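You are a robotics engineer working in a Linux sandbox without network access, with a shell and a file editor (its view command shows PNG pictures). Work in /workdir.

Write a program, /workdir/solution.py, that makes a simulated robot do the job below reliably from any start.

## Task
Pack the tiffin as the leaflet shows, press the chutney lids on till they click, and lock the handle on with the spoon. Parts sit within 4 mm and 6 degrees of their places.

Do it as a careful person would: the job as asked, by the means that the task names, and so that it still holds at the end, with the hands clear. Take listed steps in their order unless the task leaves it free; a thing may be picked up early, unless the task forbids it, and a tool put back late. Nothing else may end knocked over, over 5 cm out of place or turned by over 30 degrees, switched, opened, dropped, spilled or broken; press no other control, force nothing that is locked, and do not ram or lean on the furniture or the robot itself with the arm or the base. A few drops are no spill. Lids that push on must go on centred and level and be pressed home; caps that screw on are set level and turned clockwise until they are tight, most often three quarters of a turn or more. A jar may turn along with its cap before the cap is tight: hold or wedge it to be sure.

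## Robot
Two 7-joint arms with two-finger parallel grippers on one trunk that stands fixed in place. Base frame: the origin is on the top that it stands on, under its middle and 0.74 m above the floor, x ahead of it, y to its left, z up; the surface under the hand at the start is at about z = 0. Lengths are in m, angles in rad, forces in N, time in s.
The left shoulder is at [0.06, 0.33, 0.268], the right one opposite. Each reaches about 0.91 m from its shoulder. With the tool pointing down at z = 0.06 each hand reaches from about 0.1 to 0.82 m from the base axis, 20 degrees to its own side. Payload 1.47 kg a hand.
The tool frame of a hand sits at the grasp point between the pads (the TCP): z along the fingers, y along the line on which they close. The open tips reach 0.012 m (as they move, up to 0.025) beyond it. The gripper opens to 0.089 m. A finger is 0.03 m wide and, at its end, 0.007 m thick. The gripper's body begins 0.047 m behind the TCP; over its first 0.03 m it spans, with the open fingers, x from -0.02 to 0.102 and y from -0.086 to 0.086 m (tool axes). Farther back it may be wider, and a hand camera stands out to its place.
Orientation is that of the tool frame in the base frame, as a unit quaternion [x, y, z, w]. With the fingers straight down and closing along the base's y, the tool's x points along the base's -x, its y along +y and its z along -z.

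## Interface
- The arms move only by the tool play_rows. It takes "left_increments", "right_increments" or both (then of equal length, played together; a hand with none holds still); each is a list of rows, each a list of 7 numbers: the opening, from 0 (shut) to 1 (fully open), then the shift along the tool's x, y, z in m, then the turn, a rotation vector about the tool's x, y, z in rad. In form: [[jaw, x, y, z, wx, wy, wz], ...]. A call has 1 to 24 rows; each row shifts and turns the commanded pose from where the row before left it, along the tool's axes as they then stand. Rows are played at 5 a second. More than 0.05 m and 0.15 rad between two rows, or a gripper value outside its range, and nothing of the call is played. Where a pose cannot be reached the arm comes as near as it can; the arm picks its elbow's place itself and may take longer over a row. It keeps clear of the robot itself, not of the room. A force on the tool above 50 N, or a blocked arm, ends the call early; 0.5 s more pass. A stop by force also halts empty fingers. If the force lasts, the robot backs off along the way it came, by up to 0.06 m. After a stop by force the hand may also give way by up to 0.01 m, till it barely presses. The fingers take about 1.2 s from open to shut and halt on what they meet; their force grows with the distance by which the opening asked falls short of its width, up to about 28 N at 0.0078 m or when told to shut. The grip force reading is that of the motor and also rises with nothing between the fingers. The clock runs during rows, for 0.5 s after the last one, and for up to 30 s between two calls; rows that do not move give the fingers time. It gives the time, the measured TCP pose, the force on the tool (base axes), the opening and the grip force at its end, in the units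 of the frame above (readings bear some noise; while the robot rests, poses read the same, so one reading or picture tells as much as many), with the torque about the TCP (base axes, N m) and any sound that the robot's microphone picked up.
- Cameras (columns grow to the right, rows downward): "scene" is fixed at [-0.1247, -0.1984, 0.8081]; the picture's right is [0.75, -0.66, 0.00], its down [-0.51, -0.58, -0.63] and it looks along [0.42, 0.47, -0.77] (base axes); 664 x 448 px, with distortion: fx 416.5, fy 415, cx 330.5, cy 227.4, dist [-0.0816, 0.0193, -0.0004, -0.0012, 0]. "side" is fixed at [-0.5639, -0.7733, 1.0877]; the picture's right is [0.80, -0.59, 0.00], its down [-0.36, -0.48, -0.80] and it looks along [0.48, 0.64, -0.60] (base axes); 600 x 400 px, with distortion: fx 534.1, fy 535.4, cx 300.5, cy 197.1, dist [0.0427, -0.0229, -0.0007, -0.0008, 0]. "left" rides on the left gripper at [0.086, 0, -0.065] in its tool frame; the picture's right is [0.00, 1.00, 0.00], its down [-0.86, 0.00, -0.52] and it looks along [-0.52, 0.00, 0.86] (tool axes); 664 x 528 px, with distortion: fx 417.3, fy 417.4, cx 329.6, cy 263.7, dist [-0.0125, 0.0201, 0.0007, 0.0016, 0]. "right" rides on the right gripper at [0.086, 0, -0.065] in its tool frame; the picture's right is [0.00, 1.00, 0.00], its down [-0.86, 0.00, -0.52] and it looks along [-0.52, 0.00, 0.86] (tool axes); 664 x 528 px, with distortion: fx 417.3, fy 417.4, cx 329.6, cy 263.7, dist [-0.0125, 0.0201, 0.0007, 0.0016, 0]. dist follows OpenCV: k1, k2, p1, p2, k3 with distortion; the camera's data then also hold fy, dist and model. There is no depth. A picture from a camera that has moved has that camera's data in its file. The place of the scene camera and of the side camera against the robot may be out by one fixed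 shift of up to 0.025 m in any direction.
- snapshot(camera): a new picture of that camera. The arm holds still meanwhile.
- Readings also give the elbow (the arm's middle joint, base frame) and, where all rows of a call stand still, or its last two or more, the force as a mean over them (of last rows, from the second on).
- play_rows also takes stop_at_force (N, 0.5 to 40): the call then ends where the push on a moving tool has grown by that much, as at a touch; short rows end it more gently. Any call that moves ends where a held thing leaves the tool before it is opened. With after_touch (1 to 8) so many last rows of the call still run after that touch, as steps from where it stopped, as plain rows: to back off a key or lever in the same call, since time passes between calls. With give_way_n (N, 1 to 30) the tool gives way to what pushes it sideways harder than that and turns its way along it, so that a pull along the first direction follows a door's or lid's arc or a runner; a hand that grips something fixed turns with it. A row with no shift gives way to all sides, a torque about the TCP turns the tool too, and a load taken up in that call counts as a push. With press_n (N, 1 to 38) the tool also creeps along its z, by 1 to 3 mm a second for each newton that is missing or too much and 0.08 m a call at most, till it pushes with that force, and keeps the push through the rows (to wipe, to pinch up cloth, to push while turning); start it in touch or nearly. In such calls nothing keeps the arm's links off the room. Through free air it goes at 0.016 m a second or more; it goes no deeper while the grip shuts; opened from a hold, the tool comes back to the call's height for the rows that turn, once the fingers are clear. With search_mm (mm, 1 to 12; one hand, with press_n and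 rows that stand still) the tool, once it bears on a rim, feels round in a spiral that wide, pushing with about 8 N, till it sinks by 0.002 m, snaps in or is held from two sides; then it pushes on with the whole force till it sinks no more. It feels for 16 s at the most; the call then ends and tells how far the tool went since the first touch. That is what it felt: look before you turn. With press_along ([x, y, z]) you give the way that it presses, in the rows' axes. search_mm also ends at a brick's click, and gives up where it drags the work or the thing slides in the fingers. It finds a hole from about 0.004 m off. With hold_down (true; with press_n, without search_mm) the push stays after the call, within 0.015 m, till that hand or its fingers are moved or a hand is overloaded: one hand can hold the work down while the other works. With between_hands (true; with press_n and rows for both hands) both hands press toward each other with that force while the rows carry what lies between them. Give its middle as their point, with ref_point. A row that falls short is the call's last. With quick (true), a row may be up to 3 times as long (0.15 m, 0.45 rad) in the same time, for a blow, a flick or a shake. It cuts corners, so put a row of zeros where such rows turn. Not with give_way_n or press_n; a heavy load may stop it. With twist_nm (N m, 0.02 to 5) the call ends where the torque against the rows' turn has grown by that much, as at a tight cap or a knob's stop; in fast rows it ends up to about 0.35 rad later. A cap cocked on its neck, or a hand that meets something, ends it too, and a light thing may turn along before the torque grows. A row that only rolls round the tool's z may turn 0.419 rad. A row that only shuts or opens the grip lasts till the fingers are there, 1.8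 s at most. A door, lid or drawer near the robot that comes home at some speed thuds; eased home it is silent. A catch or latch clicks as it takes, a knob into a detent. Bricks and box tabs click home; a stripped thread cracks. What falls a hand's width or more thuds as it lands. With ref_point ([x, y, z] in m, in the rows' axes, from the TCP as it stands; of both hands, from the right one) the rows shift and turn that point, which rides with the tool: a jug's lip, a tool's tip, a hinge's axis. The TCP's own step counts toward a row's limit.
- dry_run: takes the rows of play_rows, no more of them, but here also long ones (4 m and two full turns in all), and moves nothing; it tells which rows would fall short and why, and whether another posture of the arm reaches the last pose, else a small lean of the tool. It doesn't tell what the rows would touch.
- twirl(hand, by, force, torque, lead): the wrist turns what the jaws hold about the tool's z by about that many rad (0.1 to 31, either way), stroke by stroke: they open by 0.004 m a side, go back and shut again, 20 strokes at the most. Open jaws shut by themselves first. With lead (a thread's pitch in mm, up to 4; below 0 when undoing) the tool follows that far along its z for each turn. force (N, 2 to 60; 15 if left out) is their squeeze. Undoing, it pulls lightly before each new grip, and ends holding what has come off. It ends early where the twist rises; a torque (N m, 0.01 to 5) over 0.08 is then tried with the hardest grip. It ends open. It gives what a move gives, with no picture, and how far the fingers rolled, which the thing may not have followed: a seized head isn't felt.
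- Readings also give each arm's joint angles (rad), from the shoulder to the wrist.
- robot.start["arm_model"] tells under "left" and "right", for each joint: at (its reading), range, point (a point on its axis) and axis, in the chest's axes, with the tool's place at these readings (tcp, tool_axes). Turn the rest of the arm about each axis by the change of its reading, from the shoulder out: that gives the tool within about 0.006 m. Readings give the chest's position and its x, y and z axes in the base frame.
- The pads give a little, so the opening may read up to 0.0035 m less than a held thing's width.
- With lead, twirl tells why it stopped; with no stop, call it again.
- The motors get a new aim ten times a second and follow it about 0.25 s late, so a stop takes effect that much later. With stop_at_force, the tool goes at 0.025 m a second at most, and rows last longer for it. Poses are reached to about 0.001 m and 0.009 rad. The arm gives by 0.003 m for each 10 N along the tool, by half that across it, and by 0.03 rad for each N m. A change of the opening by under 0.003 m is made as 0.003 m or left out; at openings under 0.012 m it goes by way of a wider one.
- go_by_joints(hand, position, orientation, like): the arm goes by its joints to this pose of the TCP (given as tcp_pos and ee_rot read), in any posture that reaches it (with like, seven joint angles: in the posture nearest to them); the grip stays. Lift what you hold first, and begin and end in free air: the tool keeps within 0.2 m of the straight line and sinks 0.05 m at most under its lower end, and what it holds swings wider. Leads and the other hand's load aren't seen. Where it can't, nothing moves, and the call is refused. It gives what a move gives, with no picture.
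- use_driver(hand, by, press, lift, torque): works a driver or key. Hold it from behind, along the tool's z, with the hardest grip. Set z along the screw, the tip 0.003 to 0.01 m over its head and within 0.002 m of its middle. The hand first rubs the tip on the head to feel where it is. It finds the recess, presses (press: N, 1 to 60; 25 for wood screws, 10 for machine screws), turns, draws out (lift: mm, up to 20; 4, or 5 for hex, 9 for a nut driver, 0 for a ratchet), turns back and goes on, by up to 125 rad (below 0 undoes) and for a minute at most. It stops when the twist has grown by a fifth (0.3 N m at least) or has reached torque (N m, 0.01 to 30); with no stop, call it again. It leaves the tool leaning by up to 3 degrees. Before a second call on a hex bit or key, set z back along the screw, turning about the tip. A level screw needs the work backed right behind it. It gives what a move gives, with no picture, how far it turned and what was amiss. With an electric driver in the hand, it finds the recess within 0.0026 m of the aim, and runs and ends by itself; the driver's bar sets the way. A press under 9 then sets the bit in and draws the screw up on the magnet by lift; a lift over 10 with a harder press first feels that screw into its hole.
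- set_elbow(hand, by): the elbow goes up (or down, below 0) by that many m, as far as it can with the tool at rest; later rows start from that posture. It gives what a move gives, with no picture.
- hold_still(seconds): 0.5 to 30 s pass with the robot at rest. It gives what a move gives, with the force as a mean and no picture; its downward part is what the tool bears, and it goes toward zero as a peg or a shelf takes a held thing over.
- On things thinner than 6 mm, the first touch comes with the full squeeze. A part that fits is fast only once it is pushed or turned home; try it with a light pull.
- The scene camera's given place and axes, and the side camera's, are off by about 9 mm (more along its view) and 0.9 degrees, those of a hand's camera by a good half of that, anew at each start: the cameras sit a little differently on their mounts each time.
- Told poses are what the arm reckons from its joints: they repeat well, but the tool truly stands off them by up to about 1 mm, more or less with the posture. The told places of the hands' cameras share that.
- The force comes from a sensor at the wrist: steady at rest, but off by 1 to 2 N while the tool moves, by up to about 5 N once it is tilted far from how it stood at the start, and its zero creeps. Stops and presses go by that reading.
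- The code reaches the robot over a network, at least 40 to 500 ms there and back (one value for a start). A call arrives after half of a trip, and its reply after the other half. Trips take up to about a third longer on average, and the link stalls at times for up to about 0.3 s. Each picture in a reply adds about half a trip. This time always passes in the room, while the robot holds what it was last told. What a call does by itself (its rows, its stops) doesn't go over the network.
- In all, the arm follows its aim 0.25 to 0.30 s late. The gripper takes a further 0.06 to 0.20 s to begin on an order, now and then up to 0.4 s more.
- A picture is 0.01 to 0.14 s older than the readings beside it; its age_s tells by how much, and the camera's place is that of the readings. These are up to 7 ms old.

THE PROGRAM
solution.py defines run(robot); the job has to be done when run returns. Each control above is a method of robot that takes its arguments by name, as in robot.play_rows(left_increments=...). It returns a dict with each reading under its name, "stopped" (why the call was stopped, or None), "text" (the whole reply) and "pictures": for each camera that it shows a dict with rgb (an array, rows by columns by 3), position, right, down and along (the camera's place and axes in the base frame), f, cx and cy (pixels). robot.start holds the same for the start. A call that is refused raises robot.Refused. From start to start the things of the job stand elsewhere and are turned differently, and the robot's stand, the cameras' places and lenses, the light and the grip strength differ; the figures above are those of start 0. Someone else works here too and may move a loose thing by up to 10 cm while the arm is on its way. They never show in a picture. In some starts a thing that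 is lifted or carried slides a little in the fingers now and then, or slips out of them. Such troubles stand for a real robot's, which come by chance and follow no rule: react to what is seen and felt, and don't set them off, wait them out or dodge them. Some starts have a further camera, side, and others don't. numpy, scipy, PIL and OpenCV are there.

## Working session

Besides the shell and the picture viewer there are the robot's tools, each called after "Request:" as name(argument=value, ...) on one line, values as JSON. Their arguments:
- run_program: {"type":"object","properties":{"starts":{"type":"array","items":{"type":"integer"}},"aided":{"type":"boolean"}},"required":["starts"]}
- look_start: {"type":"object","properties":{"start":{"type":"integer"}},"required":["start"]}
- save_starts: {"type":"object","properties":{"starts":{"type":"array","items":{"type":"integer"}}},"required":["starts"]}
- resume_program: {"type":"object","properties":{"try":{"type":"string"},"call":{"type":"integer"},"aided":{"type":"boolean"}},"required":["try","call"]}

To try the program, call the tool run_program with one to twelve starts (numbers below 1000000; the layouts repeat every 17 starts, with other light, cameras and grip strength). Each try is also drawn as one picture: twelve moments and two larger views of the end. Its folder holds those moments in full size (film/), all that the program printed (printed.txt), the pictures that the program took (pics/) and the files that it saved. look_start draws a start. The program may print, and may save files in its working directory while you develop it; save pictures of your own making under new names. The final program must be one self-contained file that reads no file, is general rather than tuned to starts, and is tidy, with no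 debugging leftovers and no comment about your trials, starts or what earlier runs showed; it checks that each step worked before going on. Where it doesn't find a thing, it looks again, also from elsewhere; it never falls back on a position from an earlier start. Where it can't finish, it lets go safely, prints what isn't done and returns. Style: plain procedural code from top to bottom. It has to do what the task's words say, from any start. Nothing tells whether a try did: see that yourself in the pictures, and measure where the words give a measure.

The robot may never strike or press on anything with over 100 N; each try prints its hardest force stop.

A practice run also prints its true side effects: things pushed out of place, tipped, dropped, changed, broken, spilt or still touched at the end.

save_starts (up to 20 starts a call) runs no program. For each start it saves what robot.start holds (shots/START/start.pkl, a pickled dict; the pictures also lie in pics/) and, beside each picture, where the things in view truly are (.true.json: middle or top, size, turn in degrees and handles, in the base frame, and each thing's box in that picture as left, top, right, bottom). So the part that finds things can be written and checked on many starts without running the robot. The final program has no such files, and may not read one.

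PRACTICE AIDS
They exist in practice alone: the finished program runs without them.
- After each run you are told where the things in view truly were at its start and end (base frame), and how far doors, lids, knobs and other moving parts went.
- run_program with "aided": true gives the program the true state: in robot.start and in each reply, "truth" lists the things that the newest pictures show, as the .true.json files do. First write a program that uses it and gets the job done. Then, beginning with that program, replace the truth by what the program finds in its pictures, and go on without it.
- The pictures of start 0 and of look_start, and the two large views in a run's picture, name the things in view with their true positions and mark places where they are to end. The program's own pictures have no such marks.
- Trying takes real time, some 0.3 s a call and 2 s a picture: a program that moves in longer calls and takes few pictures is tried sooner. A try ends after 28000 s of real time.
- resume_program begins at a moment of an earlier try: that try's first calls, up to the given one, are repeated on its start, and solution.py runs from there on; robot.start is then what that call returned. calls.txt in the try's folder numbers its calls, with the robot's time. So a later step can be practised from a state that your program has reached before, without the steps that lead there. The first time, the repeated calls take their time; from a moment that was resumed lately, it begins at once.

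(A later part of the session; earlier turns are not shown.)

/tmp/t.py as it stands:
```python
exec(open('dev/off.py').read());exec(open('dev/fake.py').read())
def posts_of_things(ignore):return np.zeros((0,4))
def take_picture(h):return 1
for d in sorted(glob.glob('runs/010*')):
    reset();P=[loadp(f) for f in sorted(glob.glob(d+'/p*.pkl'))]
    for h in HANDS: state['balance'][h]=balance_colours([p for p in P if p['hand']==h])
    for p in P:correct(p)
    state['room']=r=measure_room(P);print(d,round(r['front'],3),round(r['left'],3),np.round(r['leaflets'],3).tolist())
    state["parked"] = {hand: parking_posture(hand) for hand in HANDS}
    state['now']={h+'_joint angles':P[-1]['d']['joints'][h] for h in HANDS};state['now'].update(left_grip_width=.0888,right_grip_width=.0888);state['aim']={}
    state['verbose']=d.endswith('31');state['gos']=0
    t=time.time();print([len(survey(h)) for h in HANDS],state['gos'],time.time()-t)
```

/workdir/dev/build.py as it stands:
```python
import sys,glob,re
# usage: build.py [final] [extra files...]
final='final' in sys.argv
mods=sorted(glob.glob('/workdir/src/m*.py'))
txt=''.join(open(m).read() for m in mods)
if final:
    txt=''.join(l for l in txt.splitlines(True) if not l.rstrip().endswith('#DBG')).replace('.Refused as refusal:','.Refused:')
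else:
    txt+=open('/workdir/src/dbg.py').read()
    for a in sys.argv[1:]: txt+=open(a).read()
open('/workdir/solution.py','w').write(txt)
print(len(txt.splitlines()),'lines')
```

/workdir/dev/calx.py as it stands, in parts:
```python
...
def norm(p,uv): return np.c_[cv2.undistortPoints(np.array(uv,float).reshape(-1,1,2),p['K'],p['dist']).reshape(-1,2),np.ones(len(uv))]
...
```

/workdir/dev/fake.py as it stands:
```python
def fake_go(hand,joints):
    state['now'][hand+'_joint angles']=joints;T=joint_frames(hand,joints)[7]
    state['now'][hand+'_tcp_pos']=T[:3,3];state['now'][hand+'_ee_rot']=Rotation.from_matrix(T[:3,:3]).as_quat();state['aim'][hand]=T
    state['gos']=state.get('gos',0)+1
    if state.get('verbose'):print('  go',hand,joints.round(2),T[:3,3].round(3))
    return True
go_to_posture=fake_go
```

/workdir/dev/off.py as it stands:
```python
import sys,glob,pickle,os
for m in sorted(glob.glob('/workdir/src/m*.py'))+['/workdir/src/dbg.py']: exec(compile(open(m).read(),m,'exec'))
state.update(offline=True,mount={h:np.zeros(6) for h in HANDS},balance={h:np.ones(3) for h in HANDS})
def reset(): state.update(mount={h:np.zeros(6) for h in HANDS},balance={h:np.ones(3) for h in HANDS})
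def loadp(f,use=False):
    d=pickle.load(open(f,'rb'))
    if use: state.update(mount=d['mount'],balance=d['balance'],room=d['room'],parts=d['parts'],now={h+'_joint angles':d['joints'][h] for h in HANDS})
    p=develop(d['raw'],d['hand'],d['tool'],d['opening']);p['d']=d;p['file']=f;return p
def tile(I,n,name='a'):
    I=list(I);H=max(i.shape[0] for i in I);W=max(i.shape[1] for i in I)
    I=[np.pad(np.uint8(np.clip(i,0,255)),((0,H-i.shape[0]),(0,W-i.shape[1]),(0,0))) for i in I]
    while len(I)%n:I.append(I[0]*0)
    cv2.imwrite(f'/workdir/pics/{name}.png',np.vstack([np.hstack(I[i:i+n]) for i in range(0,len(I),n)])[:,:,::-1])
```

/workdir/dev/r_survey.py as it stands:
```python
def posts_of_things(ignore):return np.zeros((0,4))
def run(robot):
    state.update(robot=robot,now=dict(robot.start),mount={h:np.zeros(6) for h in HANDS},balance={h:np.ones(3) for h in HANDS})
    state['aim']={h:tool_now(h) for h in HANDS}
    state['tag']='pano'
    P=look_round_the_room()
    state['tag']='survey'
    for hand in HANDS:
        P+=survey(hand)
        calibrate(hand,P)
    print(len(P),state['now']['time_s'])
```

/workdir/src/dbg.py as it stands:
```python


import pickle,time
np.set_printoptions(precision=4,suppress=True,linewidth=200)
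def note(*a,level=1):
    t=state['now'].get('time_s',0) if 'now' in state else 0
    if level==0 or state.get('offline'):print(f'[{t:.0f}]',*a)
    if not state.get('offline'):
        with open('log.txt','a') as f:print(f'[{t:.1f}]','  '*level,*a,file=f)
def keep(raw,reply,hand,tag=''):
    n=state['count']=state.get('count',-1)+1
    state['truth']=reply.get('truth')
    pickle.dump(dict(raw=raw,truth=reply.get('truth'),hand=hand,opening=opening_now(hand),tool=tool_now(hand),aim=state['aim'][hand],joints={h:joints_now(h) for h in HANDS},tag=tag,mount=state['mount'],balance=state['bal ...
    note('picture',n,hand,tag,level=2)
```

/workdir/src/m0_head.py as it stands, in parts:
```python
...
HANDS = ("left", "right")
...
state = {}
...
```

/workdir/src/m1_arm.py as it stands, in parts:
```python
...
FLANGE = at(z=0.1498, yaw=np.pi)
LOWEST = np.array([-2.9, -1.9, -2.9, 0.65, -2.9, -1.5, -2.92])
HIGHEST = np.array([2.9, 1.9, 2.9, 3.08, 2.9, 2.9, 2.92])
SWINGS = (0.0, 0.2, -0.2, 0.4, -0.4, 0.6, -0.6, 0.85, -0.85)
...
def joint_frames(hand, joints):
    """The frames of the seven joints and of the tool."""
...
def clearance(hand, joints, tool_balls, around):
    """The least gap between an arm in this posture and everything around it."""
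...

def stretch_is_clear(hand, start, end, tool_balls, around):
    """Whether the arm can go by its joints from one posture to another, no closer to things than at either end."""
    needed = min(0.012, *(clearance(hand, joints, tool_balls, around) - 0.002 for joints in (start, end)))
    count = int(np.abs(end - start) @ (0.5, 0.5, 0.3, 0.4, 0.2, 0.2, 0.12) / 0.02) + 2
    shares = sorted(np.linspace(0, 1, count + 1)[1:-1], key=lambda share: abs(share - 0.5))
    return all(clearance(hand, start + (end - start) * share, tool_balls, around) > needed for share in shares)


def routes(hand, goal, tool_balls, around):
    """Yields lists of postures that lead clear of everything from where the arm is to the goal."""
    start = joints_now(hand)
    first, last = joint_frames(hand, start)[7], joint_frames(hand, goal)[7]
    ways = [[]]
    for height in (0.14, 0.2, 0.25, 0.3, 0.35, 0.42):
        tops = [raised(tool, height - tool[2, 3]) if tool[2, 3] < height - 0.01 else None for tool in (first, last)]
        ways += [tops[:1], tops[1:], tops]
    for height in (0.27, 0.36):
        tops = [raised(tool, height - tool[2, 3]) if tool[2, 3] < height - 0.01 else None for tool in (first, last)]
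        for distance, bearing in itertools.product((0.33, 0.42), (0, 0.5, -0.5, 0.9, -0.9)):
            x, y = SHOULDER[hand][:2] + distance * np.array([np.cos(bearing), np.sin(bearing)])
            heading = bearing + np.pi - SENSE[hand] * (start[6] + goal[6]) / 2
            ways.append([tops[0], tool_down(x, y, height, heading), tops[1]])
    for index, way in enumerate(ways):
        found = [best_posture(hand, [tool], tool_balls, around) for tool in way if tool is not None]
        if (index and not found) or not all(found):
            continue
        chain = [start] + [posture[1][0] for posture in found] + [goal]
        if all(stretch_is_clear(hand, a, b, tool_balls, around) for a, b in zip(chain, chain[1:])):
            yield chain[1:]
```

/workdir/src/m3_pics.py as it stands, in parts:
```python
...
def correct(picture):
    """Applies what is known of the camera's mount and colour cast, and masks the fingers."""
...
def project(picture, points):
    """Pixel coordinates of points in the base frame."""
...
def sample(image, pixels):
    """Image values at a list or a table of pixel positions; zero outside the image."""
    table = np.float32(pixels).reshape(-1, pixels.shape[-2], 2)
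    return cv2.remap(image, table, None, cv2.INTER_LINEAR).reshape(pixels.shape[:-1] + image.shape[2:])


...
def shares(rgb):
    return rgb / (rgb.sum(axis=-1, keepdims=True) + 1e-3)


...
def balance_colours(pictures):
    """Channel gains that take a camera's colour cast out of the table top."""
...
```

```bash
cd /workdir && python3 - <<'E'
import re
s=open('src/m1_arm.py').read()
a=s.index('def stretch_is_clear');b=s.index('def routes')
s=s[:a]+'''def stretch_is_clear(hand, start, end, tool_balls, around):
    """Whether the arm can go by its joints between two postures, steadily and no closer to things than at the ends."""
    first, middle, last = (joint_frames(hand, joints)[7] for joints in (start, (start + end) / 2, end))
    bulge = middle - (first + last) / 2
    if np.linalg.norm(bulge[:3, 3]) > 0.16 or np.linalg.norm(bulge[:3, 2]) > 0.15:
        return False
    needed = min(0.012, *(clearance(hand, joints, tool_balls, around) - 0.002 for joints in (start, end)))
    count = int(np.abs(end - start) @ (0.5, 0.5, 0.3, 0.4, 0.2, 0.2, 0.12) / 0.02) + 2
    steps = sorted(np.linspace(0, 1, count + 1)[1:-1], key=lambda step: abs(step - 0.5))
    return all(clearance(hand, start + (end - start) * step, tool_balls, around) > needed for step in steps)


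'''+s[b:]
s=s.replace('LOWEST = np.array([-2.9, -1.9,','LOWEST = np.array([-2.45, -1.75,').replace('HIGHEST = np.array([2.9, 1.9,','HIGHEST = np.array([2.45, 1.75,')
open('src/m1_arm.py','w').write(s)
E
python3 /tmp/t.py | grep -v '  go'; python3 dev/build.py dev/r_survey.py
```

```text
runs/010_start17 0.696 0.864 [[0.504, -0.904, -0.204], [0.504, 0.16, 0.58]]
[9, 9] 36 0.714592695236206
runs/010_start20 0.74 0.512 [[0.552, -0.904, -0.552], [0.552, -0.192, 0.244]]
[9, 9] 30 0.6911957263946533
runs/010_start23 0.748 0.516 [[0.548, -0.904, -0.56], [0.548, -0.188, 0.24]]
[9, 9] 29 0.6377170085906982
runs/010_start25 0.736 0.604 [[0.552, -0.904, -0.448], [0.552, -0.096, 0.344]]
[9, 9] 33 0.7238337993621826
runs/010_start31 0.74 0.496 [[0.548, -0.904, -0.56], [0.548, -0.184, 0.232]]
[9, 9] 30 0.6893057823181152
runs/010_start34 0.696 0.852 [[0.504, -0.904, -0.208], [0.504, 0.168, 0.548]]
[0] no route right [-1.296   0.3109  1.3973  1.6602  0.      1.5167  2.176 ] [ 1.7847  0.337  -1.0541  1.839  -0.      1.0005  0.2767]
[9, 9] 32 0.7335703372955322
569 lines
```

Request:
run_program(starts=[18,19,21,23,25,26,28,30,32,33,34], aided=true)

```text
start 18: the program ran to its end; ended at 142 s after 102 calls; force stops 0; side effects: none; picture: runs/011_start18/film.png
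truly, at the start (base frame, m): tiffin carrier middle [0.249, 0.307, 0.09], turned -83.0 degrees; two-part tiffin tin middle [0.196, 0.485, 0.025], turned 16.0 degrees; two-part tiffin tin middle [0.236, 0.679, 0.025], turned -130.0 degrees; four-part tiffin tin middle [0.459, 0.607, 0.025], turned -98.0 degrees; shallow tiffin cover middle [0.435, 0.398, 0.009], turned -108.0 degrees; carrying handle middle [0.441, 0.238, 0.025], turned 4.0 degrees; locking spoon middle [0.433, 0.0, 0.019], turned -89.0 degrees; cheela roll middle [0.236, 0.155, 0.015], turned -23.0 degrees; cheela roll middle [0.215, 0.099, 0.015], turned -18.0 degrees; laddu middle [0.165, 0.054, 0.019], turned 69.0 degrees; laddu middle [0.143, -0.004, 0.019], turned 139.0 degrees; laddu middle [0.223, 0.032, 0.019], turned -151.0 degrees; laddu middle [0.201, -0.026, 0.019], turned -81.0 degrees; mint chutney pot middle [0.555, 0.045, 0.014], turned -1.0 degrees; tomato chutney pot middle [0.495, -0.065, 0.014], turned 173.0 degrees; chutney pot lid middle [0.36, -0.053, 0.005], turned -92.0 degrees
truly, at the end (base frame, m): tiffin carrier middle [0.249, 0.307, 0.09], turned -83.0 degrees; two-part tiffin tin middle [0.196, 0.485, 0.025], turned 16.0 degrees; two-part tiffin tin middle [0.236, 0.679, 0.025], turned -130.0 degrees; four-part tiffin tin middle [0.459, 0.607, 0.025], turned -98.0 degrees; shallow tiffin cover middle [0.435, 0.398, 0.009], turned -108.0 degrees; carrying handle middle [0.441, 0.238, 0.025], turned 4.0 degrees; locking spoon middle [0.433, 0.0, 0.019], turned -89.0 degrees; cheela roll middle [0.236, 0.155, 0.015], turned -23.0 degrees; cheela roll middle [0.215, 0.099, 0.015], turned -18.0 degrees; laddu middle [0.165, 0.054, 0.019], turned 69.0 degrees; laddu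 middle [0.143, -0.004, 0.019], turned 139.0 degrees; laddu middle [0.223, 0.032, 0.019], turned -151.0 degrees; laddu middle [0.201, -0.026, 0.019], turned -81.0 degrees; mint chutney pot middle [0.555, 0.045, 0.014], turned -1.0 degrees; tomato chutney pot middle [0.495, -0.065, 0.014], turned 173.0 degrees; chutney pot lid middle [0.36, -0.053, 0.005], turned -92.0 degrees
30 141.3

start 19: the program ran to its end; ended at 144 s after 104 calls; force stops 0; side effects: none; picture: runs/011_start19/film.png
truly, at the start (base frame, m): tiffin carrier middle [0.257, 0.213, 0.09], turned 25.0 degrees; two-part tiffin tin middle [0.208, 0.401, 0.025], turned 80.0 degrees; two-part tiffin tin middle [0.222, 0.595, 0.025], turned 169.0 degrees; four-part tiffin tin middle [0.463, 0.556, 0.025], turned 17.0 degrees; shallow tiffin cover middle [0.449, 0.304, 0.009], turned -70.0 degrees; carrying handle middle [0.464, 0.159, 0.025], turned 0.0 degrees; locking spoon middle [0.446, -0.107, 0.019], turned -83.0 degrees; cheela roll middle [0.284, 0.056, 0.015], turned -2.0 degrees; cheela roll middle [0.284, -0.004, 0.015], turned 3.0 degrees; laddu middle [0.253, -0.063, 0.019], turned 90.0 degrees; laddu middle [0.253, -0.125, 0.019], turned 160.0 degrees; laddu middle [0.315, -0.063, 0.019], turned -130.0 degrees; laddu middle [0.315, -0.125, 0.019], turned -60.0 degrees; mint chutney pot middle [0.076, 0.159, 0.014], turned -172.0 degrees; tomato chutney pot middle [0.585, -0.073, 0.014], turned 130.0 degrees; chutney pot lid middle [0.618, -0.163, 0.005], turned 76.0 degrees
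truly, at the end (base frame, m): tiffin carrier middle [0.257, 0.213, 0.09], turned 25.0 degrees; two-part tiffin tin middle [0.208, 0.401, 0.025], turned 80.0 degrees; two-part tiffin tin middle [0.222, 0.595, 0.025], turned 169.0 degrees; four-part tiffin tin middle [0.463, 0.556, 0.025], turned 17.0 degrees; shallow tiffin cover middle [0.449, 0.304, 0.009], turned -70.0 degrees; carrying handle middle [0.464, 0.159, 0.025], turned 0.0 degrees; locking spoon middle [0.446, -0.107, 0.019], turned -83.0 degrees; cheela roll middle [0.284, 0.056, 0.015], turned -2.0 degrees; cheela roll middle [0.284, -0.004, 0.015], turned 3.0 degrees; laddu middle [0.253, -0.063, 0.019], turned 90.0 degrees; laddu middle [0.253, -0.125, 0.019], turned 160.0 degrees; laddu middle [0.315, -0.063, 0.019], turned -130.0 degrees; laddu middle [0.315, -0.125, 0.019], turned -60.0 degrees; mint chutney pot middle [0.076, 0.159, 0.014], turned -172.0 degrees; tomato chutney pot middle [0.585, -0.073, 0.014], turned 130.0 degrees; chutney pot lid middle [0.618, -0.163, 0.005], turned 76.0 degrees
30 144.2

start 21: the program ran to its end; ended at 165 s after 102 calls; force stops 0; side effects: none; picture: runs/011_start21/film.png
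truly, at the start (base frame, m): tiffin carrier middle [0.132, 0.089, 0.09], turned 10.0 degrees; two-part tiffin tin middle [0.249, 0.271, 0.025], turned -104.0 degrees; two-part tiffin tin middle [0.144, 0.485, 0.025], turned -116.0 degrees; four-part tiffin tin middle [0.37, 0.441, 0.025], turned 7.0 degrees; shallow tiffin cover middle [0.407, 0.268, 0.009], turned -95.0 degrees; carrying handle middle [0.316, 0.126, 0.025], turned -5.0 degrees; locking spoon middle [0.459, -0.131, 0.019], turned -90.0 degrees; cheela roll middle [0.216, -0.062, 0.015], turned 12.0 degrees; cheela roll middle [0.23, -0.12, 0.015], turned 17.0 degrees; laddu middle [0.214, -0.185, 0.019], turned 104.0 degrees; laddu middle [0.229, -0.245, 0.019], turned 174.0 degrees; laddu middle [0.275, -0.17, 0.019], turned -116.0 degrees; laddu middle [0.29, -0.23, 0.019], turned -46.0 degrees; mint chutney pot middle [0.383, -0.095, 0.014], turned 86.0 degrees; tomato chutney pot middle [0.558, -0.272, 0.014], turned 1.0 degrees; chutney pot lid middle [0.407, 0.009, 0.005], turned 103.0 degrees
truly, at the end (base frame, m): tiffin carrier middle [0.132, 0.089, 0.09], turned 10.0 degrees; two-part tiffin tin middle [0.249, 0.271, 0.025], turned -104.0 degrees; two-part tiffin tin middle [0.144, 0.485, 0.025], turned -116.0 degrees; four-part tiffin tin middle [0.37, 0.441, 0.025], turned 7.0 degrees; shallow tiffin cover middle [0.407, 0.268, 0.009], turned -95.0 degrees; carrying handle middle [0.316, 0.126, 0.025], turned -5.0 degrees; locking spoon middle [0.459, -0.131, 0.019], turned -90.0 degrees; cheela roll middle [0.216, -0.062, 0.015], turned 12.0 degrees; cheela roll middle [0.23, -0.12, 0.015], turned 17.0 degrees; laddu middle [0.214, -0.185, 0.019], turned 104.0 degrees; laddu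 middle [0.229, -0.245, 0.019], turned 174.0 degrees; laddu middle [0.275, -0.17, 0.019], turned -116.0 degrees; laddu middle [0.29, -0.23, 0.019], turned -46.0 degrees; mint chutney pot middle [0.383, -0.095, 0.014], turned 86.0 degrees; tomato chutney pot middle [0.558, -0.272, 0.014], turned 1.0 degrees; chutney pot lid middle [0.407, 0.009, 0.005], turned 103.0 degrees
30 164.3

start 23: the program ran to its end; ended at 149 s after 107 calls; force stops 0; side effects: none; picture: runs/011_start23/film.png
truly, at the start (base frame, m): tiffin carrier middle [0.302, 0.028, 0.09], turned -90.0 degrees; two-part tiffin tin middle [0.295, 0.191, 0.025], turned -83.0 degrees; two-part tiffin tin middle [0.221, 0.397, 0.025], turned 75.0 degrees; four-part tiffin tin middle [0.45, 0.295, 0.025], turned -87.0 degrees; shallow tiffin cover middle [0.449, 0.105, 0.009], turned -84.0 degrees; carrying handle middle [0.464, -0.041, 0.025], turned 0.0 degrees; locking spoon middle [0.493, -0.269, 0.019], turned -96.0 degrees; cheela roll middle [0.299, -0.133, 0.015], turned -2.0 degrees; cheela roll middle [0.299, -0.193, 0.015], turned 3.0 degrees; laddu middle [0.268, -0.252, 0.019], turned 90.0 degrees; laddu middle [0.268, -0.314, 0.019], turned 160.0 degrees; laddu middle [0.33, -0.252, 0.019], turned -130.0 degrees; laddu middle [0.33, -0.314, 0.019], turned -60.0 degrees; mint chutney pot middle [0.156, 0.0, 0.014], turned 48.0 degrees; tomato chutney pot middle [0.424, -0.21, 0.014], turned 34.0 degrees; chutney pot lid middle [0.603, -0.352, 0.005], turned 105.0 degrees
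truly, at the end (base frame, m): tiffin carrier middle [0.302, 0.028, 0.09], turned -90.0 degrees; two-part tiffin tin middle [0.295, 0.191, 0.025], turned -83.0 degrees; two-part tiffin tin middle [0.221, 0.397, 0.025], turned 75.0 degrees; four-part tiffin tin middle [0.45, 0.295, 0.025], turned -87.0 degrees; shallow tiffin cover middle [0.449, 0.105, 0.009], turned -84.0 degrees; carrying handle middle [0.464, -0.041, 0.025], turned 0.0 degrees; locking spoon middle [0.493, -0.269, 0.019], turned -96.0 degrees; cheela roll middle [0.299, -0.133, 0.015], turned -2.0 degrees; cheela roll middle [0.299, -0.193, 0.015], turned 3.0 degrees; laddu middle [0.268, -0.252, 0.019], turned 90.0 degrees; laddu middle [0.268, -0.314, 0.019], turned 160.0 degrees; laddu middle [0.33, -0.252, 0.019], turned -130.0 degrees; laddu middle [0.33, -0.314, 0.019], turned -60.0 degrees; mint chutney pot middle [0.156, 0.0, 0.014], turned 48.0 degrees; tomato chutney pot middle [0.424, -0.21, 0.014], turned 34.0 degrees; chutney pot lid middle [0.603, -0.352, 0.005], turned 105.0 degrees
30 148.3

start 25: the program ran to its end; ended at 147 s after 106 calls; force stops 0; side effects: none; picture: runs/011_start25/film.png
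truly, at the start (base frame, m): tiffin carrier middle [0.279, 0.103, 0.09], turned 179.0 degrees; two-part tiffin tin middle [0.216, 0.269, 0.025], turned 24.0 degrees; two-part tiffin tin middle [0.318, 0.476, 0.025], turned 31.0 degrees; four-part tiffin tin middle [0.511, 0.455, 0.025], turned 4.0 degrees; shallow tiffin cover middle [0.434, 0.219, 0.009], turned -95.0 degrees; carrying handle middle [0.447, 0.069, 0.025], turned 2.0 degrees; locking spoon middle [0.432, -0.176, 0.019], turned -75.0 degrees; cheela roll middle [0.299, -0.033, 0.015], turned -2.0 degrees; cheela roll middle [0.299, -0.093, 0.015], turned 3.0 degrees; laddu middle [0.268, -0.152, 0.019], turned 90.0 degrees; laddu middle [0.268, -0.214, 0.019], turned 160.0 degrees; laddu middle [0.33, -0.152, 0.019], turned -130.0 degrees; laddu middle [0.33, -0.214, 0.019], turned -60.0 degrees; mint chutney pot middle [0.463, -0.018, 0.014], turned 101.0 degrees; tomato chutney pot middle [0.114, -0.112, 0.014], turned 87.0 degrees; chutney pot lid middle [0.555, -0.243, 0.005], turned -139.0 degrees
truly, at the end (base frame, m): tiffin carrier middle [0.279, 0.103, 0.09], turned 179.0 degrees; two-part tiffin tin middle [0.216, 0.269, 0.025], turned 24.0 degrees; two-part tiffin tin middle [0.318, 0.476, 0.025], turned 31.0 degrees; four-part tiffin tin middle [0.511, 0.455, 0.025], turned 4.0 degrees; shallow tiffin cover middle [0.434, 0.219, 0.009], turned -95.0 degrees; carrying handle middle [0.447, 0.069, 0.025], turned 2.0 degrees; locking spoon middle [0.432, -0.176, 0.019], turned -75.0 degrees; cheela roll middle [0.299, -0.033, 0.015], turned -2.0 degrees; cheela roll middle [0.299, -0.093, 0.015], turned 3.0 degrees; laddu middle [0.268, -0.152, 0.019], turned 90.0 degrees; laddu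 middle [0.268, -0.214, 0.019], turned 160.0 degrees; laddu middle [0.33, -0.152, 0.019], turned -130.0 degrees; laddu middle [0.33, -0.214, 0.019], turned -60.0 degrees; mint chutney pot middle [0.463, -0.018, 0.014], turned 101.0 degrees; tomato chutney pot middle [0.114, -0.112, 0.014], turned 87.0 degrees; chutney pot lid middle [0.555, -0.243, 0.005], turned -139.0 degrees
30 146.7

start 26: the program ran to its end; ended at 163 s after 101 calls; force stops 0; side effects: none; picture: runs/011_start26/film.png
truly, at the start (base frame, m): tiffin carrier middle [0.224, 0.083, 0.09], turned -176.0 degrees; two-part tiffin tin middle [0.222, 0.272, 0.025], turned -180.0 degrees; two-part tiffin tin middle [0.169, 0.456, 0.025], turned -175.0 degrees; four-part tiffin tin middle [0.454, 0.375, 0.025], turned -106.0 degrees; shallow tiffin cover middle [0.464, 0.204, 0.009], turned -90.0 degrees; carrying handle middle [0.428, 0.062, 0.025], turned 14.0 degrees; locking spoon middle [0.497, -0.137, 0.019], turned -96.0 degrees; cheela roll middle [0.278, -0.059, 0.015], turned 0.0 degrees; cheela roll middle [0.28, -0.119, 0.015], turned 5.0 degrees; laddu middle [0.251, -0.179, 0.019], turned 92.0 degrees; laddu middle [0.253, -0.241, 0.019], turned 162.0 degrees; laddu middle [0.313, -0.177, 0.019], turned -128.0 degrees; laddu middle [0.315, -0.239, 0.019], turned -58.0 degrees; mint chutney pot middle [0.398, -0.102, 0.014], turned 84.0 degrees; tomato chutney pot middle [0.425, -0.241, 0.014], turned 131.0 degrees; chutney pot lid middle [0.561, -0.245, 0.005], turned -52.0 degrees
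truly, at the end (base frame, m): tiffin carrier middle [0.224, 0.083, 0.09], turned -176.0 degrees; two-part tiffin tin middle [0.222, 0.272, 0.025], turned -180.0 degrees; two-part tiffin tin middle [0.169, 0.456, 0.025], turned -175.0 degrees; four-part tiffin tin middle [0.454, 0.375, 0.025], turned -106.0 degrees; shallow tiffin cover middle [0.464, 0.204, 0.009], turned -90.0 degrees; carrying handle middle [0.428, 0.062, 0.025], turned 14.0 degrees; locking spoon middle [0.497, -0.137, 0.019], turned -96.0 degrees; cheela roll middle [0.278, -0.059, 0.015], turned 0.0 degrees; cheela roll middle [0.28, -0.119, 0.015], turned 5.0 degrees; laddu middle [0.251, -0.179, 0.019], turned 92.0 degrees; laddu middle [0.253, -0.241, 0.019], turned 162.0 degrees; laddu middle [0.313, -0.177, 0.019], turned -128.0 degrees; laddu middle [0.315, -0.239, 0.019], turned -58.0 degrees; mint chutney pot middle [0.398, -0.102, 0.014], turned 84.0 degrees; tomato chutney pot middle [0.425, -0.241, 0.014], turned 131.0 degrees; chutney pot lid middle [0.561, -0.245, 0.005], turned -52.0 degrees
30 162.4

start 28: the program ran to its end; ended at 157 s after 103 calls; force stops 0; side effects: none; picture: runs/011_start28/film.png
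truly, at the start (base frame, m): tiffin carrier middle [0.291, 0.068, 0.09], turned -93.0 degrees; two-part tiffin tin middle [0.221, 0.261, 0.025], turned -78.0 degrees; two-part tiffin tin middle [0.214, 0.446, 0.025], turned 105.0 degrees; four-part tiffin tin middle [0.455, 0.369, 0.025], turned -82.0 degrees; shallow tiffin cover middle [0.443, 0.172, 0.009], turned -94.0 degrees; carrying handle middle [0.46, -0.014, 0.025], turned 5.0 degrees; locking spoon middle [0.462, -0.219, 0.019], turned -112.0 degrees; cheela roll middle [0.29, -0.091, 0.015], turned 0.0 degrees; cheela roll middle [0.292, -0.151, 0.015], turned 5.0 degrees; laddu middle [0.263, -0.211, 0.019], turned 92.0 degrees; laddu middle [0.265, -0.273, 0.019], turned 162.0 degrees; laddu middle [0.325, -0.209, 0.019], turned -128.0 degrees; laddu middle [0.327, -0.271, 0.019], turned -58.0 degrees; mint chutney pot middle [0.254, -0.351, 0.014], turned -76.0 degrees; tomato chutney pot middle [0.625, -0.219, 0.014], turned -40.0 degrees; chutney pot lid middle [0.094, -0.163, 0.005], turned -58.0 degrees
truly, at the end (base frame, m): tiffin carrier middle [0.291, 0.068, 0.09], turned -93.0 degrees; two-part tiffin tin middle [0.221, 0.261, 0.025], turned -78.0 degrees; two-part tiffin tin middle [0.214, 0.446, 0.025], turned 105.0 degrees; four-part tiffin tin middle [0.455, 0.369, 0.025], turned -82.0 degrees; shallow tiffin cover middle [0.443, 0.172, 0.009], turned -94.0 degrees; carrying handle middle [0.46, -0.014, 0.025], turned 5.0 degrees; locking spoon middle [0.462, -0.219, 0.019], turned -112.0 degrees; cheela roll middle [0.29, -0.091, 0.015], turned 0.0 degrees; cheela roll middle [0.292, -0.151, 0.015], turned 5.0 degrees; laddu middle [0.263, -0.211, 0.019], turned 92.0 degrees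; laddu middle [0.265, -0.273, 0.019], turned 162.0 degrees; laddu middle [0.325, -0.209, 0.019], turned -128.0 degrees; laddu middle [0.327, -0.271, 0.019], turned -58.0 degrees; mint chutney pot middle [0.254, -0.351, 0.014], turned -76.0 degrees; tomato chutney pot middle [0.625, -0.219, 0.014], turned -40.0 degrees; chutney pot lid middle [0.094, -0.163, 0.005], turned -58.0 degrees
30 156.6

start 30: the program ran to its end; ended at 142 s after 103 calls; force stops 0; side effects: none; picture: runs/011_start30/film.png
truly, at the start (base frame, m): tiffin carrier middle [0.245, 0.173, 0.09], turned -171.0 degrees; two-part tiffin tin middle [0.233, 0.339, 0.025], turned -99.0 degrees; two-part tiffin tin middle [0.173, 0.522, 0.025], turned -96.0 degrees; four-part tiffin tin middle [0.422, 0.467, 0.025], turned -2.0 degrees; shallow tiffin cover middle [0.406, 0.292, 0.009], turned -98.0 degrees; carrying handle middle [0.414, 0.109, 0.025], turned 0.0 degrees; locking spoon middle [0.4, -0.085, 0.019], turned -102.0 degrees; cheela roll middle [0.249, 0.017, 0.015], turned -2.0 degrees; cheela roll middle [0.249, -0.043, 0.015], turned 3.0 degrees; laddu middle [0.218, -0.102, 0.019], turned 90.0 degrees; laddu middle [0.218, -0.164, 0.019], turned 160.0 degrees; laddu middle [0.28, -0.102, 0.019], turned -130.0 degrees; laddu middle [0.28, -0.164, 0.019], turned -60.0 degrees; mint chutney pot middle [0.578, -0.103, 0.014], turned 123.0 degrees; tomato chutney pot middle [0.135, -0.03, 0.014], turned -73.0 degrees; chutney pot lid middle [0.388, -0.241, 0.005], turned 69.0 degrees
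truly, at the end (base frame, m): tiffin carrier middle [0.245, 0.173, 0.09], turned -171.0 degrees; two-part tiffin tin middle [0.233, 0.339, 0.025], turned -99.0 degrees; two-part tiffin tin middle [0.173, 0.522, 0.025], turned -96.0 degrees; four-part tiffin tin middle [0.422, 0.467, 0.025], turned -2.0 degrees; shallow tiffin cover middle [0.406, 0.292, 0.009], turned -98.0 degrees; carrying handle middle [0.414, 0.109, 0.025], turned 0.0 degrees; locking spoon middle [0.4, -0.085, 0.019], turned -102.0 degrees; cheela roll middle [0.249, 0.017, 0.015], turned -2.0 degrees; cheela roll middle [0.249, -0.043, 0.015], turned 3.0 degrees; laddu middle [0.218, -0.102, 0.019], turned 90.0 degrees; laddu middle [0.218, -0.164, 0.019], turned 160.0 degrees; laddu middle [0.28, -0.102, 0.019], turned -130.0 degrees; laddu middle [0.28, -0.164, 0.019], turned -60.0 degrees; mint chutney pot middle [0.578, -0.103, 0.014], turned 123.0 degrees; tomato chutney pot middle [0.135, -0.03, 0.014], turned -73.0 degrees; chutney pot lid middle [0.388, -0.241, 0.005], turned 69.0 degrees
30 142.1

start 32: the program ran to its end; ended at 138 s after 102 calls; force stops 0; side effects: none; picture: runs/011_start32/film.png
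truly, at the start (base frame, m): tiffin carrier middle [0.242, 0.297, 0.09], turned 115.0 degrees; two-part tiffin tin middle [0.169, 0.485, 0.025], turned -78.0 degrees; two-part tiffin tin middle [0.183, 0.676, 0.025], turned 37.0 degrees; four-part tiffin tin middle [0.497, 0.624, 0.025], turned -104.0 degrees; shallow tiffin cover middle [0.457, 0.405, 0.009], turned -88.0 degrees; carrying handle middle [0.46, 0.263, 0.025], turned -2.0 degrees; locking spoon middle [0.498, 0.085, 0.019], turned -84.0 degrees; cheela roll middle [0.205, 0.14, 0.015], turned 0.0 degrees; cheela roll middle [0.207, 0.08, 0.015], turned 5.0 degrees; laddu middle [0.178, 0.02, 0.019], turned 92.0 degrees; laddu middle [0.179, -0.042, 0.019], turned 162.0 degrees; laddu middle [0.239, 0.022, 0.019], turned -128.0 degrees; laddu middle [0.241, -0.04, 0.019], turned -58.0 degrees; mint chutney pot middle [0.349, 0.03, 0.014], turned 36.0 degrees; tomato chutney pot middle [0.631, 0.055, 0.014], turned -64.0 degrees; chutney pot lid middle [0.552, -0.004, 0.005], turned -5.0 degrees
truly, at the end (base frame, m): tiffin carrier middle [0.242, 0.297, 0.09], turned 115.0 degrees; two-part tiffin tin middle [0.169, 0.485, 0.025], turned -78.0 degrees; two-part tiffin tin middle [0.183, 0.676, 0.025], turned 37.0 degrees; four-part tiffin tin middle [0.497, 0.624, 0.025], turned -104.0 degrees; shallow tiffin cover middle [0.457, 0.405, 0.009], turned -88.0 degrees; carrying handle middle [0.46, 0.263, 0.025], turned -2.0 degrees; locking spoon middle [0.498, 0.085, 0.019], turned -84.0 degrees; cheela roll middle [0.205, 0.14, 0.015], turned 0.0 degrees; cheela roll middle [0.207, 0.08, 0.015], turned 5.0 degrees; laddu middle [0.178, 0.02, 0.019], turned 92.0 degrees; laddu middle [0.179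, -0.042, 0.019], turned 162.0 degrees; laddu middle [0.239, 0.022, 0.019], turned -128.0 degrees; laddu middle [0.241, -0.04, 0.019], turned -58.0 degrees; mint chutney pot middle [0.349, 0.03, 0.014], turned 36.0 degrees; tomato chutney pot middle [0.631, 0.055, 0.014], turned -64.0 degrees; chutney pot lid middle [0.552, -0.004, 0.005], turned -5.0 degrees
30 137.9

start 33: the program ran to its end; ended at 138 s after 107 calls; force stops 0; side effects: none; picture: runs/011_start33/film.png
truly, at the start (base frame, m): tiffin carrier middle [0.162, 0.006, 0.09], turned -75.0 degrees; two-part tiffin tin middle [0.309, 0.188, 0.025], turned -88.0 degrees; two-part tiffin tin middle [0.335, 0.352, 0.025], turned -2.0 degrees; four-part tiffin tin middle [0.503, 0.34, 0.025], turned -180.0 degrees; shallow tiffin cover middle [0.462, 0.089, 0.009], turned -88.0 degrees; carrying handle middle [0.464, -0.041, 0.025], turned 0.0 degrees; locking spoon middle [0.512, -0.225, 0.019], turned -88.0 degrees; cheela roll middle [0.309, -0.143, 0.015], turned -4.0 degrees; cheela roll middle [0.307, -0.203, 0.015], turned 1.0 degrees; laddu middle [0.274, -0.261, 0.019], turned 88.0 degrees; laddu middle [0.272, -0.323, 0.019], turned 158.0 degrees; laddu middle [0.336, -0.263, 0.019], turned -132.0 degrees; laddu middle [0.334, -0.325, 0.019], turned -62.0 degrees; mint chutney pot middle [0.61, -0.278, 0.014], turned -16.0 degrees; tomato chutney pot middle [0.165, -0.187, 0.014], turned 86.0 degrees; chutney pot lid middle [0.434, -0.175, 0.005], turned -143.0 degrees
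truly, at the end (base frame, m): tiffin carrier middle [0.162, 0.006, 0.09], turned -75.0 degrees; two-part tiffin tin middle [0.309, 0.188, 0.025], turned -88.0 degrees; two-part tiffin tin middle [0.335, 0.352, 0.025], turned -2.0 degrees; four-part tiffin tin middle [0.503, 0.34, 0.025], turned -180.0 degrees; shallow tiffin cover middle [0.462, 0.089, 0.009], turned -88.0 degrees; carrying handle middle [0.464, -0.041, 0.025], turned 0.0 degrees; locking spoon middle [0.512, -0.225, 0.019], turned -88.0 degrees; cheela roll middle [0.309, -0.143, 0.015], turned -4.0 degrees; cheela roll middle [0.307, -0.203, 0.015], turned 1.0 degrees; laddu middle [0.274, -0.261, 0.019], turned 88.0 degrees; laddu middle [0.272, -0.323, 0.019], turned 158.0 degrees; laddu middle [0.336, -0.263, 0.019], turned -132.0 degrees; laddu middle [0.334, -0.325, 0.019], turned -62.0 degrees; mint chutney pot middle [0.61, -0.278, 0.014], turned -16.0 degrees; tomato chutney pot middle [0.165, -0.187, 0.014], turned 86.0 degrees; chutney pot lid middle [0.434, -0.175, 0.005], turned -143.0 degrees
30 137.9

start 34: the program ran to its end; ended at 153 s after 104 calls; force stops 0; side effects: none; picture: runs/011_start34/film.png
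truly, at the start (base frame, m): tiffin carrier middle [0.254, 0.364, 0.09], turned -90.0 degrees; two-part tiffin tin middle [0.098, 0.518, 0.025], turned 175.0 degrees; four-part tiffin tin middle [0.386, 0.739, 0.025], turned 137.0 degrees; shallow tiffin cover middle [0.396, 0.47, 0.009], turned -89.0 degrees; carrying handle middle [0.411, 0.322, 0.025], turned -2.0 degrees; locking spoon middle [0.45, 0.132, 0.019], turned -87.0 degrees; cheela roll middle [0.236, 0.238, 0.015], turned -4.0 degrees; cheela roll middle [0.234, 0.178, 0.015], turned 1.0 degrees; laddu middle [0.2, 0.121, 0.019], turned 88.0 degrees; laddu middle [0.197, 0.059, 0.019], turned 158.0 degrees; laddu middle [0.262, 0.118, 0.019], turned -132.0 degrees; laddu middle [0.259, 0.056, 0.019], turned -62.0 degrees; mint chutney pot middle [0.124, -0.072, 0.014], turned -138.0 degrees; tomato chutney pot middle [0.381, 0.17, 0.014], turned 24.0 degrees; chutney pot lid middle [0.628, 0.04, 0.005], turned 91.0 degrees; chutney pot lid middle [0.518, 0.061, 0.005], turned 22.0 degrees
truly, at the end (base frame, m): tiffin carrier middle [0.254, 0.364, 0.09], turned -90.0 degrees; two-part tiffin tin middle [0.098, 0.518, 0.025], turned 175.0 degrees; four-part tiffin tin middle [0.386, 0.739, 0.025], turned 137.0 degrees; shallow tiffin cover middle [0.396, 0.47, 0.009], turned -89.0 degrees; carrying handle middle [0.411, 0.322, 0.025], turned -2.0 degrees; locking spoon middle [0.45, 0.132, 0.019], turned -87.0 degrees; cheela roll middle [0.236, 0.238, 0.015], turned -4.0 degrees; cheela roll middle [0.234, 0.178, 0.015], turned 1.0 degrees; laddu middle [0.2, 0.121, 0.019], turned 88.0 degrees; laddu middle [0.197, 0.059, 0.019], turned 158.0 degrees; laddu middle [0.262, 0.118, 0.019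], turned -132.0 degrees; laddu middle [0.259, 0.056, 0.019], turned -62.0 degrees; mint chutney pot middle [0.124, -0.072, 0.014], turned -138.0 degrees; tomato chutney pot middle [0.381, 0.17, 0.014], turned 24.0 degrees; chutney pot lid middle [0.628, 0.04, 0.005], turned 91.0 degrees; chutney pot lid middle [0.518, 0.061, 0.005], turned 22.0 degrees
30 153.0
```

```bash
cd /workdir; df -h . | tail -1; grep -h -E "mount|refused|no route" runs/011*/log.txt | cut -c1-220; grep -h " go " runs/011*/log.txt | awk '{print $(NF-1)}' | sort -n | tail -8 | tr '\n' ' '; cat >> dev/off.py <<'E'
def loadrun(d,cal=True):
    reset();F=sorted(glob.glob(d+'/p*.pkl'));P=[loadp(f) for f in F[:30]]
    for h in HANDS: state['balance'][h]=balance_colours([p for p in P[:12] if p['hand']==h])
    for l in open(d+'/log.txt'):
        if 'mount' in l:
            w=l.split('mount')[1];state['mount'][w.split()[0]]=np.array(w.split('[')[1].split(']')[0].split(),float)/1000
    for p in P:correct(p)
    T={}
    for p in P:
        for o in p['d']['truth'] or []:T[o['name'],round(o['centre'][0],2),round(o['centre'][1],2)]=o
    return P,list(T.values())
E
cat > /tmp/t.py <<'E'
exec(open('dev/off.py').read())
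S={}
for d in sorted(glob.glob('runs/011*')):
    P,T=loadrun(d)
    for o in T:
        c=np.array(o['centre']);n=o['name']
        if 'carrier' in n:c[2]=.003
        if 'tin' in n or 'handle' in n or 'spoon' in n:continue
        pts=c+np.random.uniform(-.007,.007,(30,3))*[1,1,0]
        for p in P[12:]:
            px=project(p,pts)
            if sample(p['seen'],px).all() and np.linalg.norm(p['pose'][:3,3]-c)<1.35*p['pose'][2,3]:
                v=np.median(sample(p['rgb'],px),0);S.setdefault(n,[]).append([*shares(v),v.max()])
for n,v in S.items():print(n,len(v),*[np.percentile(np.array(v)[:,i],[2,10,50,90,98]).round(2) for i in range(4)])
E
python3 /tmp/t.py
```

```text
/dev/vda        252G  2.6G   79G   4% /
[90.1]    mount left [ 1.9  -4.13 -2.34 -4.98  4.03  1.95] 15 91 1831 3.314819691522579
[141.3]    mount right [-1.71 -3.68 11.11 -3.48 -4.99  4.06] 15 96 1794 0.9799753472932178
[90.5]    mount left [-2.98 -2.66 13.43 -9.49 -4.59 -4.06] 15 80 1453 1.1830289552074251
[138.7]    no route right [0.11  0.403 0.499 1.255 0.026 1.772 1.62 ] [ 2.2568  0.1844 -1.5207  2.0836  0.      0.7869 -0.2607]
[144.2]    mount right [  2.28  -1.55 -10.03  -6.84  -3.13  -2.1 ] 15 90 1459 1.0155820881753415
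[105.3]    mount left [-2.42  3.51  4.11 -5.23 -0.22 -3.95] 15 98 2950 0.6614798967889548
[164.3]    mount right [ -1.62   4.72 -13.5    1.62   2.33  -8.17] 15 94 2061 0.8174380757185681
[75.2]    refused left [ 0.0107 -1.5388  0.2848  2.8431  0.701   1.7634 -1.8714] it found no way there; nothing moved
[76.7]    refused left [ 0.0107 -1.5388  0.2848  2.8431  0.701   1.7634 -1.8714] it found no way there; nothing moved
[78.9]    refused left [ 0.0107 -1.5388  0.2848  2.8431  0.701   1.7634 -1.8714] it found no way there; nothing moved
[93.9]    mount left [-5.6  -0.66  6.07 -2.58  2.39  4.19] 15 80 2047 0.6176945864037642
[148.3]    mount right [-0.98 -1.83 10.02 -5.27  7.73  8.6 ] 15 81 989 2.00079279889969
[91.8]    mount left [-0.76  1.8   6.3  -7.24  2.93  6.29] 15 98 1737 1.7020149337494017
[98.0]    refused right [-0.4203 -1.4686 -0.      2.8122 -0.      1.7979 -2.5147] it found no way there; nothing moved
[98.0]    refused right [-0.4203 -1.3741  0.      2.6619  0.      1.8538 -2.5147] it found no way there; nothing moved
[98.0]    refused right [-0.4203 -1.3741  0.      2.6619  0.      1.8538 -2.5147] it found no way there; nothing moved
[146.7]    mount right [ -1.14   6.17  -1.24   1.3    2.22 -10.88] 15 94 1230 1.5969595989335281
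[85.3]    no route left [ 0.293 -1.368 -0.005  2.8   -0.005  1.709 -0.752] [ 2.4076 -1.452  -0.1396  2.8221 -0.5439  1.861   1.2528]
[101.3]    mount left [ 2.45 -5.64 12.85 -2.61  5.27 -0.21] 15 90 1691 2.5119825126391637
[162.4]    mount right [ 3.82  1.18  0.86 -1.33 -4.99  4.61] 15 99 1628 1.251576687134428
[94.5]    mount left [-0.52 -3.89  9.12  5.85 -1.36 11.78] 15 83 2056 0.7321087914554695
[156.6]    mount right [-0.42 -0.97 -6.99  1.38  0.92 -5.07] 15 91 1341 0.8758258487918027
[92.8]    mount left [-3.8   2.26  2.74  0.19 -2.16 -2.71] 15 96 2911 0.5991040036267492
[142.1]    mount right [-2.16 -6.45  5.71 -7.41  0.54  2.75] 15 92 1699 0.9567711696499533
[87.8]    mount left [ 0.17  3.83 10.69 14.98 -0.31  2.29] 15 84 1511 4.500562868367905
[137.9]    mount right [-1.72  4.24 -9.67  2.45 -1.62 -2.3 ] 15 102 1754 1.3923446667362487
[69.0]    refused left [ 0.0107 -1.5388  0.2848  2.8431  0.701   1.7634 -1.8714] it found no way there; nothing moved
[70.3]    refused left [ 0.0107 -1.5388  0.2848  2.8431  0.701   1.7634 -1.8714] it found no way there; nothing moved
[72.3]    refused left [ 0.0107 -1.5388  0.2848  2.8431  0.701   1.7634 -1.8714] it found no way there; nothing moved
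[86.2]    mount left [-2.16  1.31  8.73  0.84  3.79  6.38] 15 91 1315 3.4418652260269655
[137.9]    mount right [-5.2  -3.54  0.59 -0.43  2.73  1.18] 15 87 1181 1.5079348498858098
[96.4]    mount left [ -2.81   1.17  -4.04 -10.75   8.69  -2.93] 15 89 2838 0.5647239295655644
[119.7]    no route right [-1.29   0.319  1.396  1.655 -0.009  1.522  2.183] [ 1.7847  0.337  -1.0541  1.839  -0.      1.0005  0.2767]
[153.0]    mount right [ 1.05 -1.2  -7.02  8.63 12.93  1.21] 15 96 1806 0.9182995578227653
0.099 0.1 0.103 0.105 0.107 0.125 0.145 0.212 tiffin carrier 36 [0.32 0.33 0.35 0.41 0.46] [0.33 0.33 0.34 0.34 0.34] [0.21 0.26 0.31 0.33 0.35] [111.33 124.51 155.77 203.68 247.33]
shallow tiffin cover 46 [0.32 0.34 0.35 0.35 0.36] [0.33 0.33 0.34 0.34 0.34] [0.31 0.31 0.31 0.33 0.35] [109.11 125.72 162.38 245.56 273.21]
cheela roll 100 [0.45 0.46 0.47 0.48 0.49] [0.35 0.35 0.36 0.37 0.37] [0.16 0.16 0.17 0.18 0.19] [136.96 153.81 195.68 234.35 242.58]
laddu 234 [0.47 0.53 0.55 0.57 0.57] [0.32 0.33 0.33 0.34 0.35] [0.1  0.1  0.11 0.14 0.18] [145.52 153.13 178.16 230.34 246.05]
mint chutney pot 45 [0.31 0.31 0.32 0.33 0.33] [0.42 0.43 0.46 0.48 0.49] [0.19 0.2  0.22 0.24 0.25] [ 77.27  82.89 103.51 114.93 121.86]
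tomato chutney pot 35 [0.53 0.57 0.62 0.65 0.67] [0.2  0.2  0.21 0.23 0.24] [0.14 0.15 0.17 0.2  0.23] [128.76 131.58 145.42 169.19 184.48]
chutney pot lid 46 [0.25 0.25 0.26 0.61 0.64] [0.2  0.21 0.48 0.49 0.5 ] [0.16 0.18 0.26 0.27 0.29] [112.75 117.23 133.4  191.27 208.43]
```

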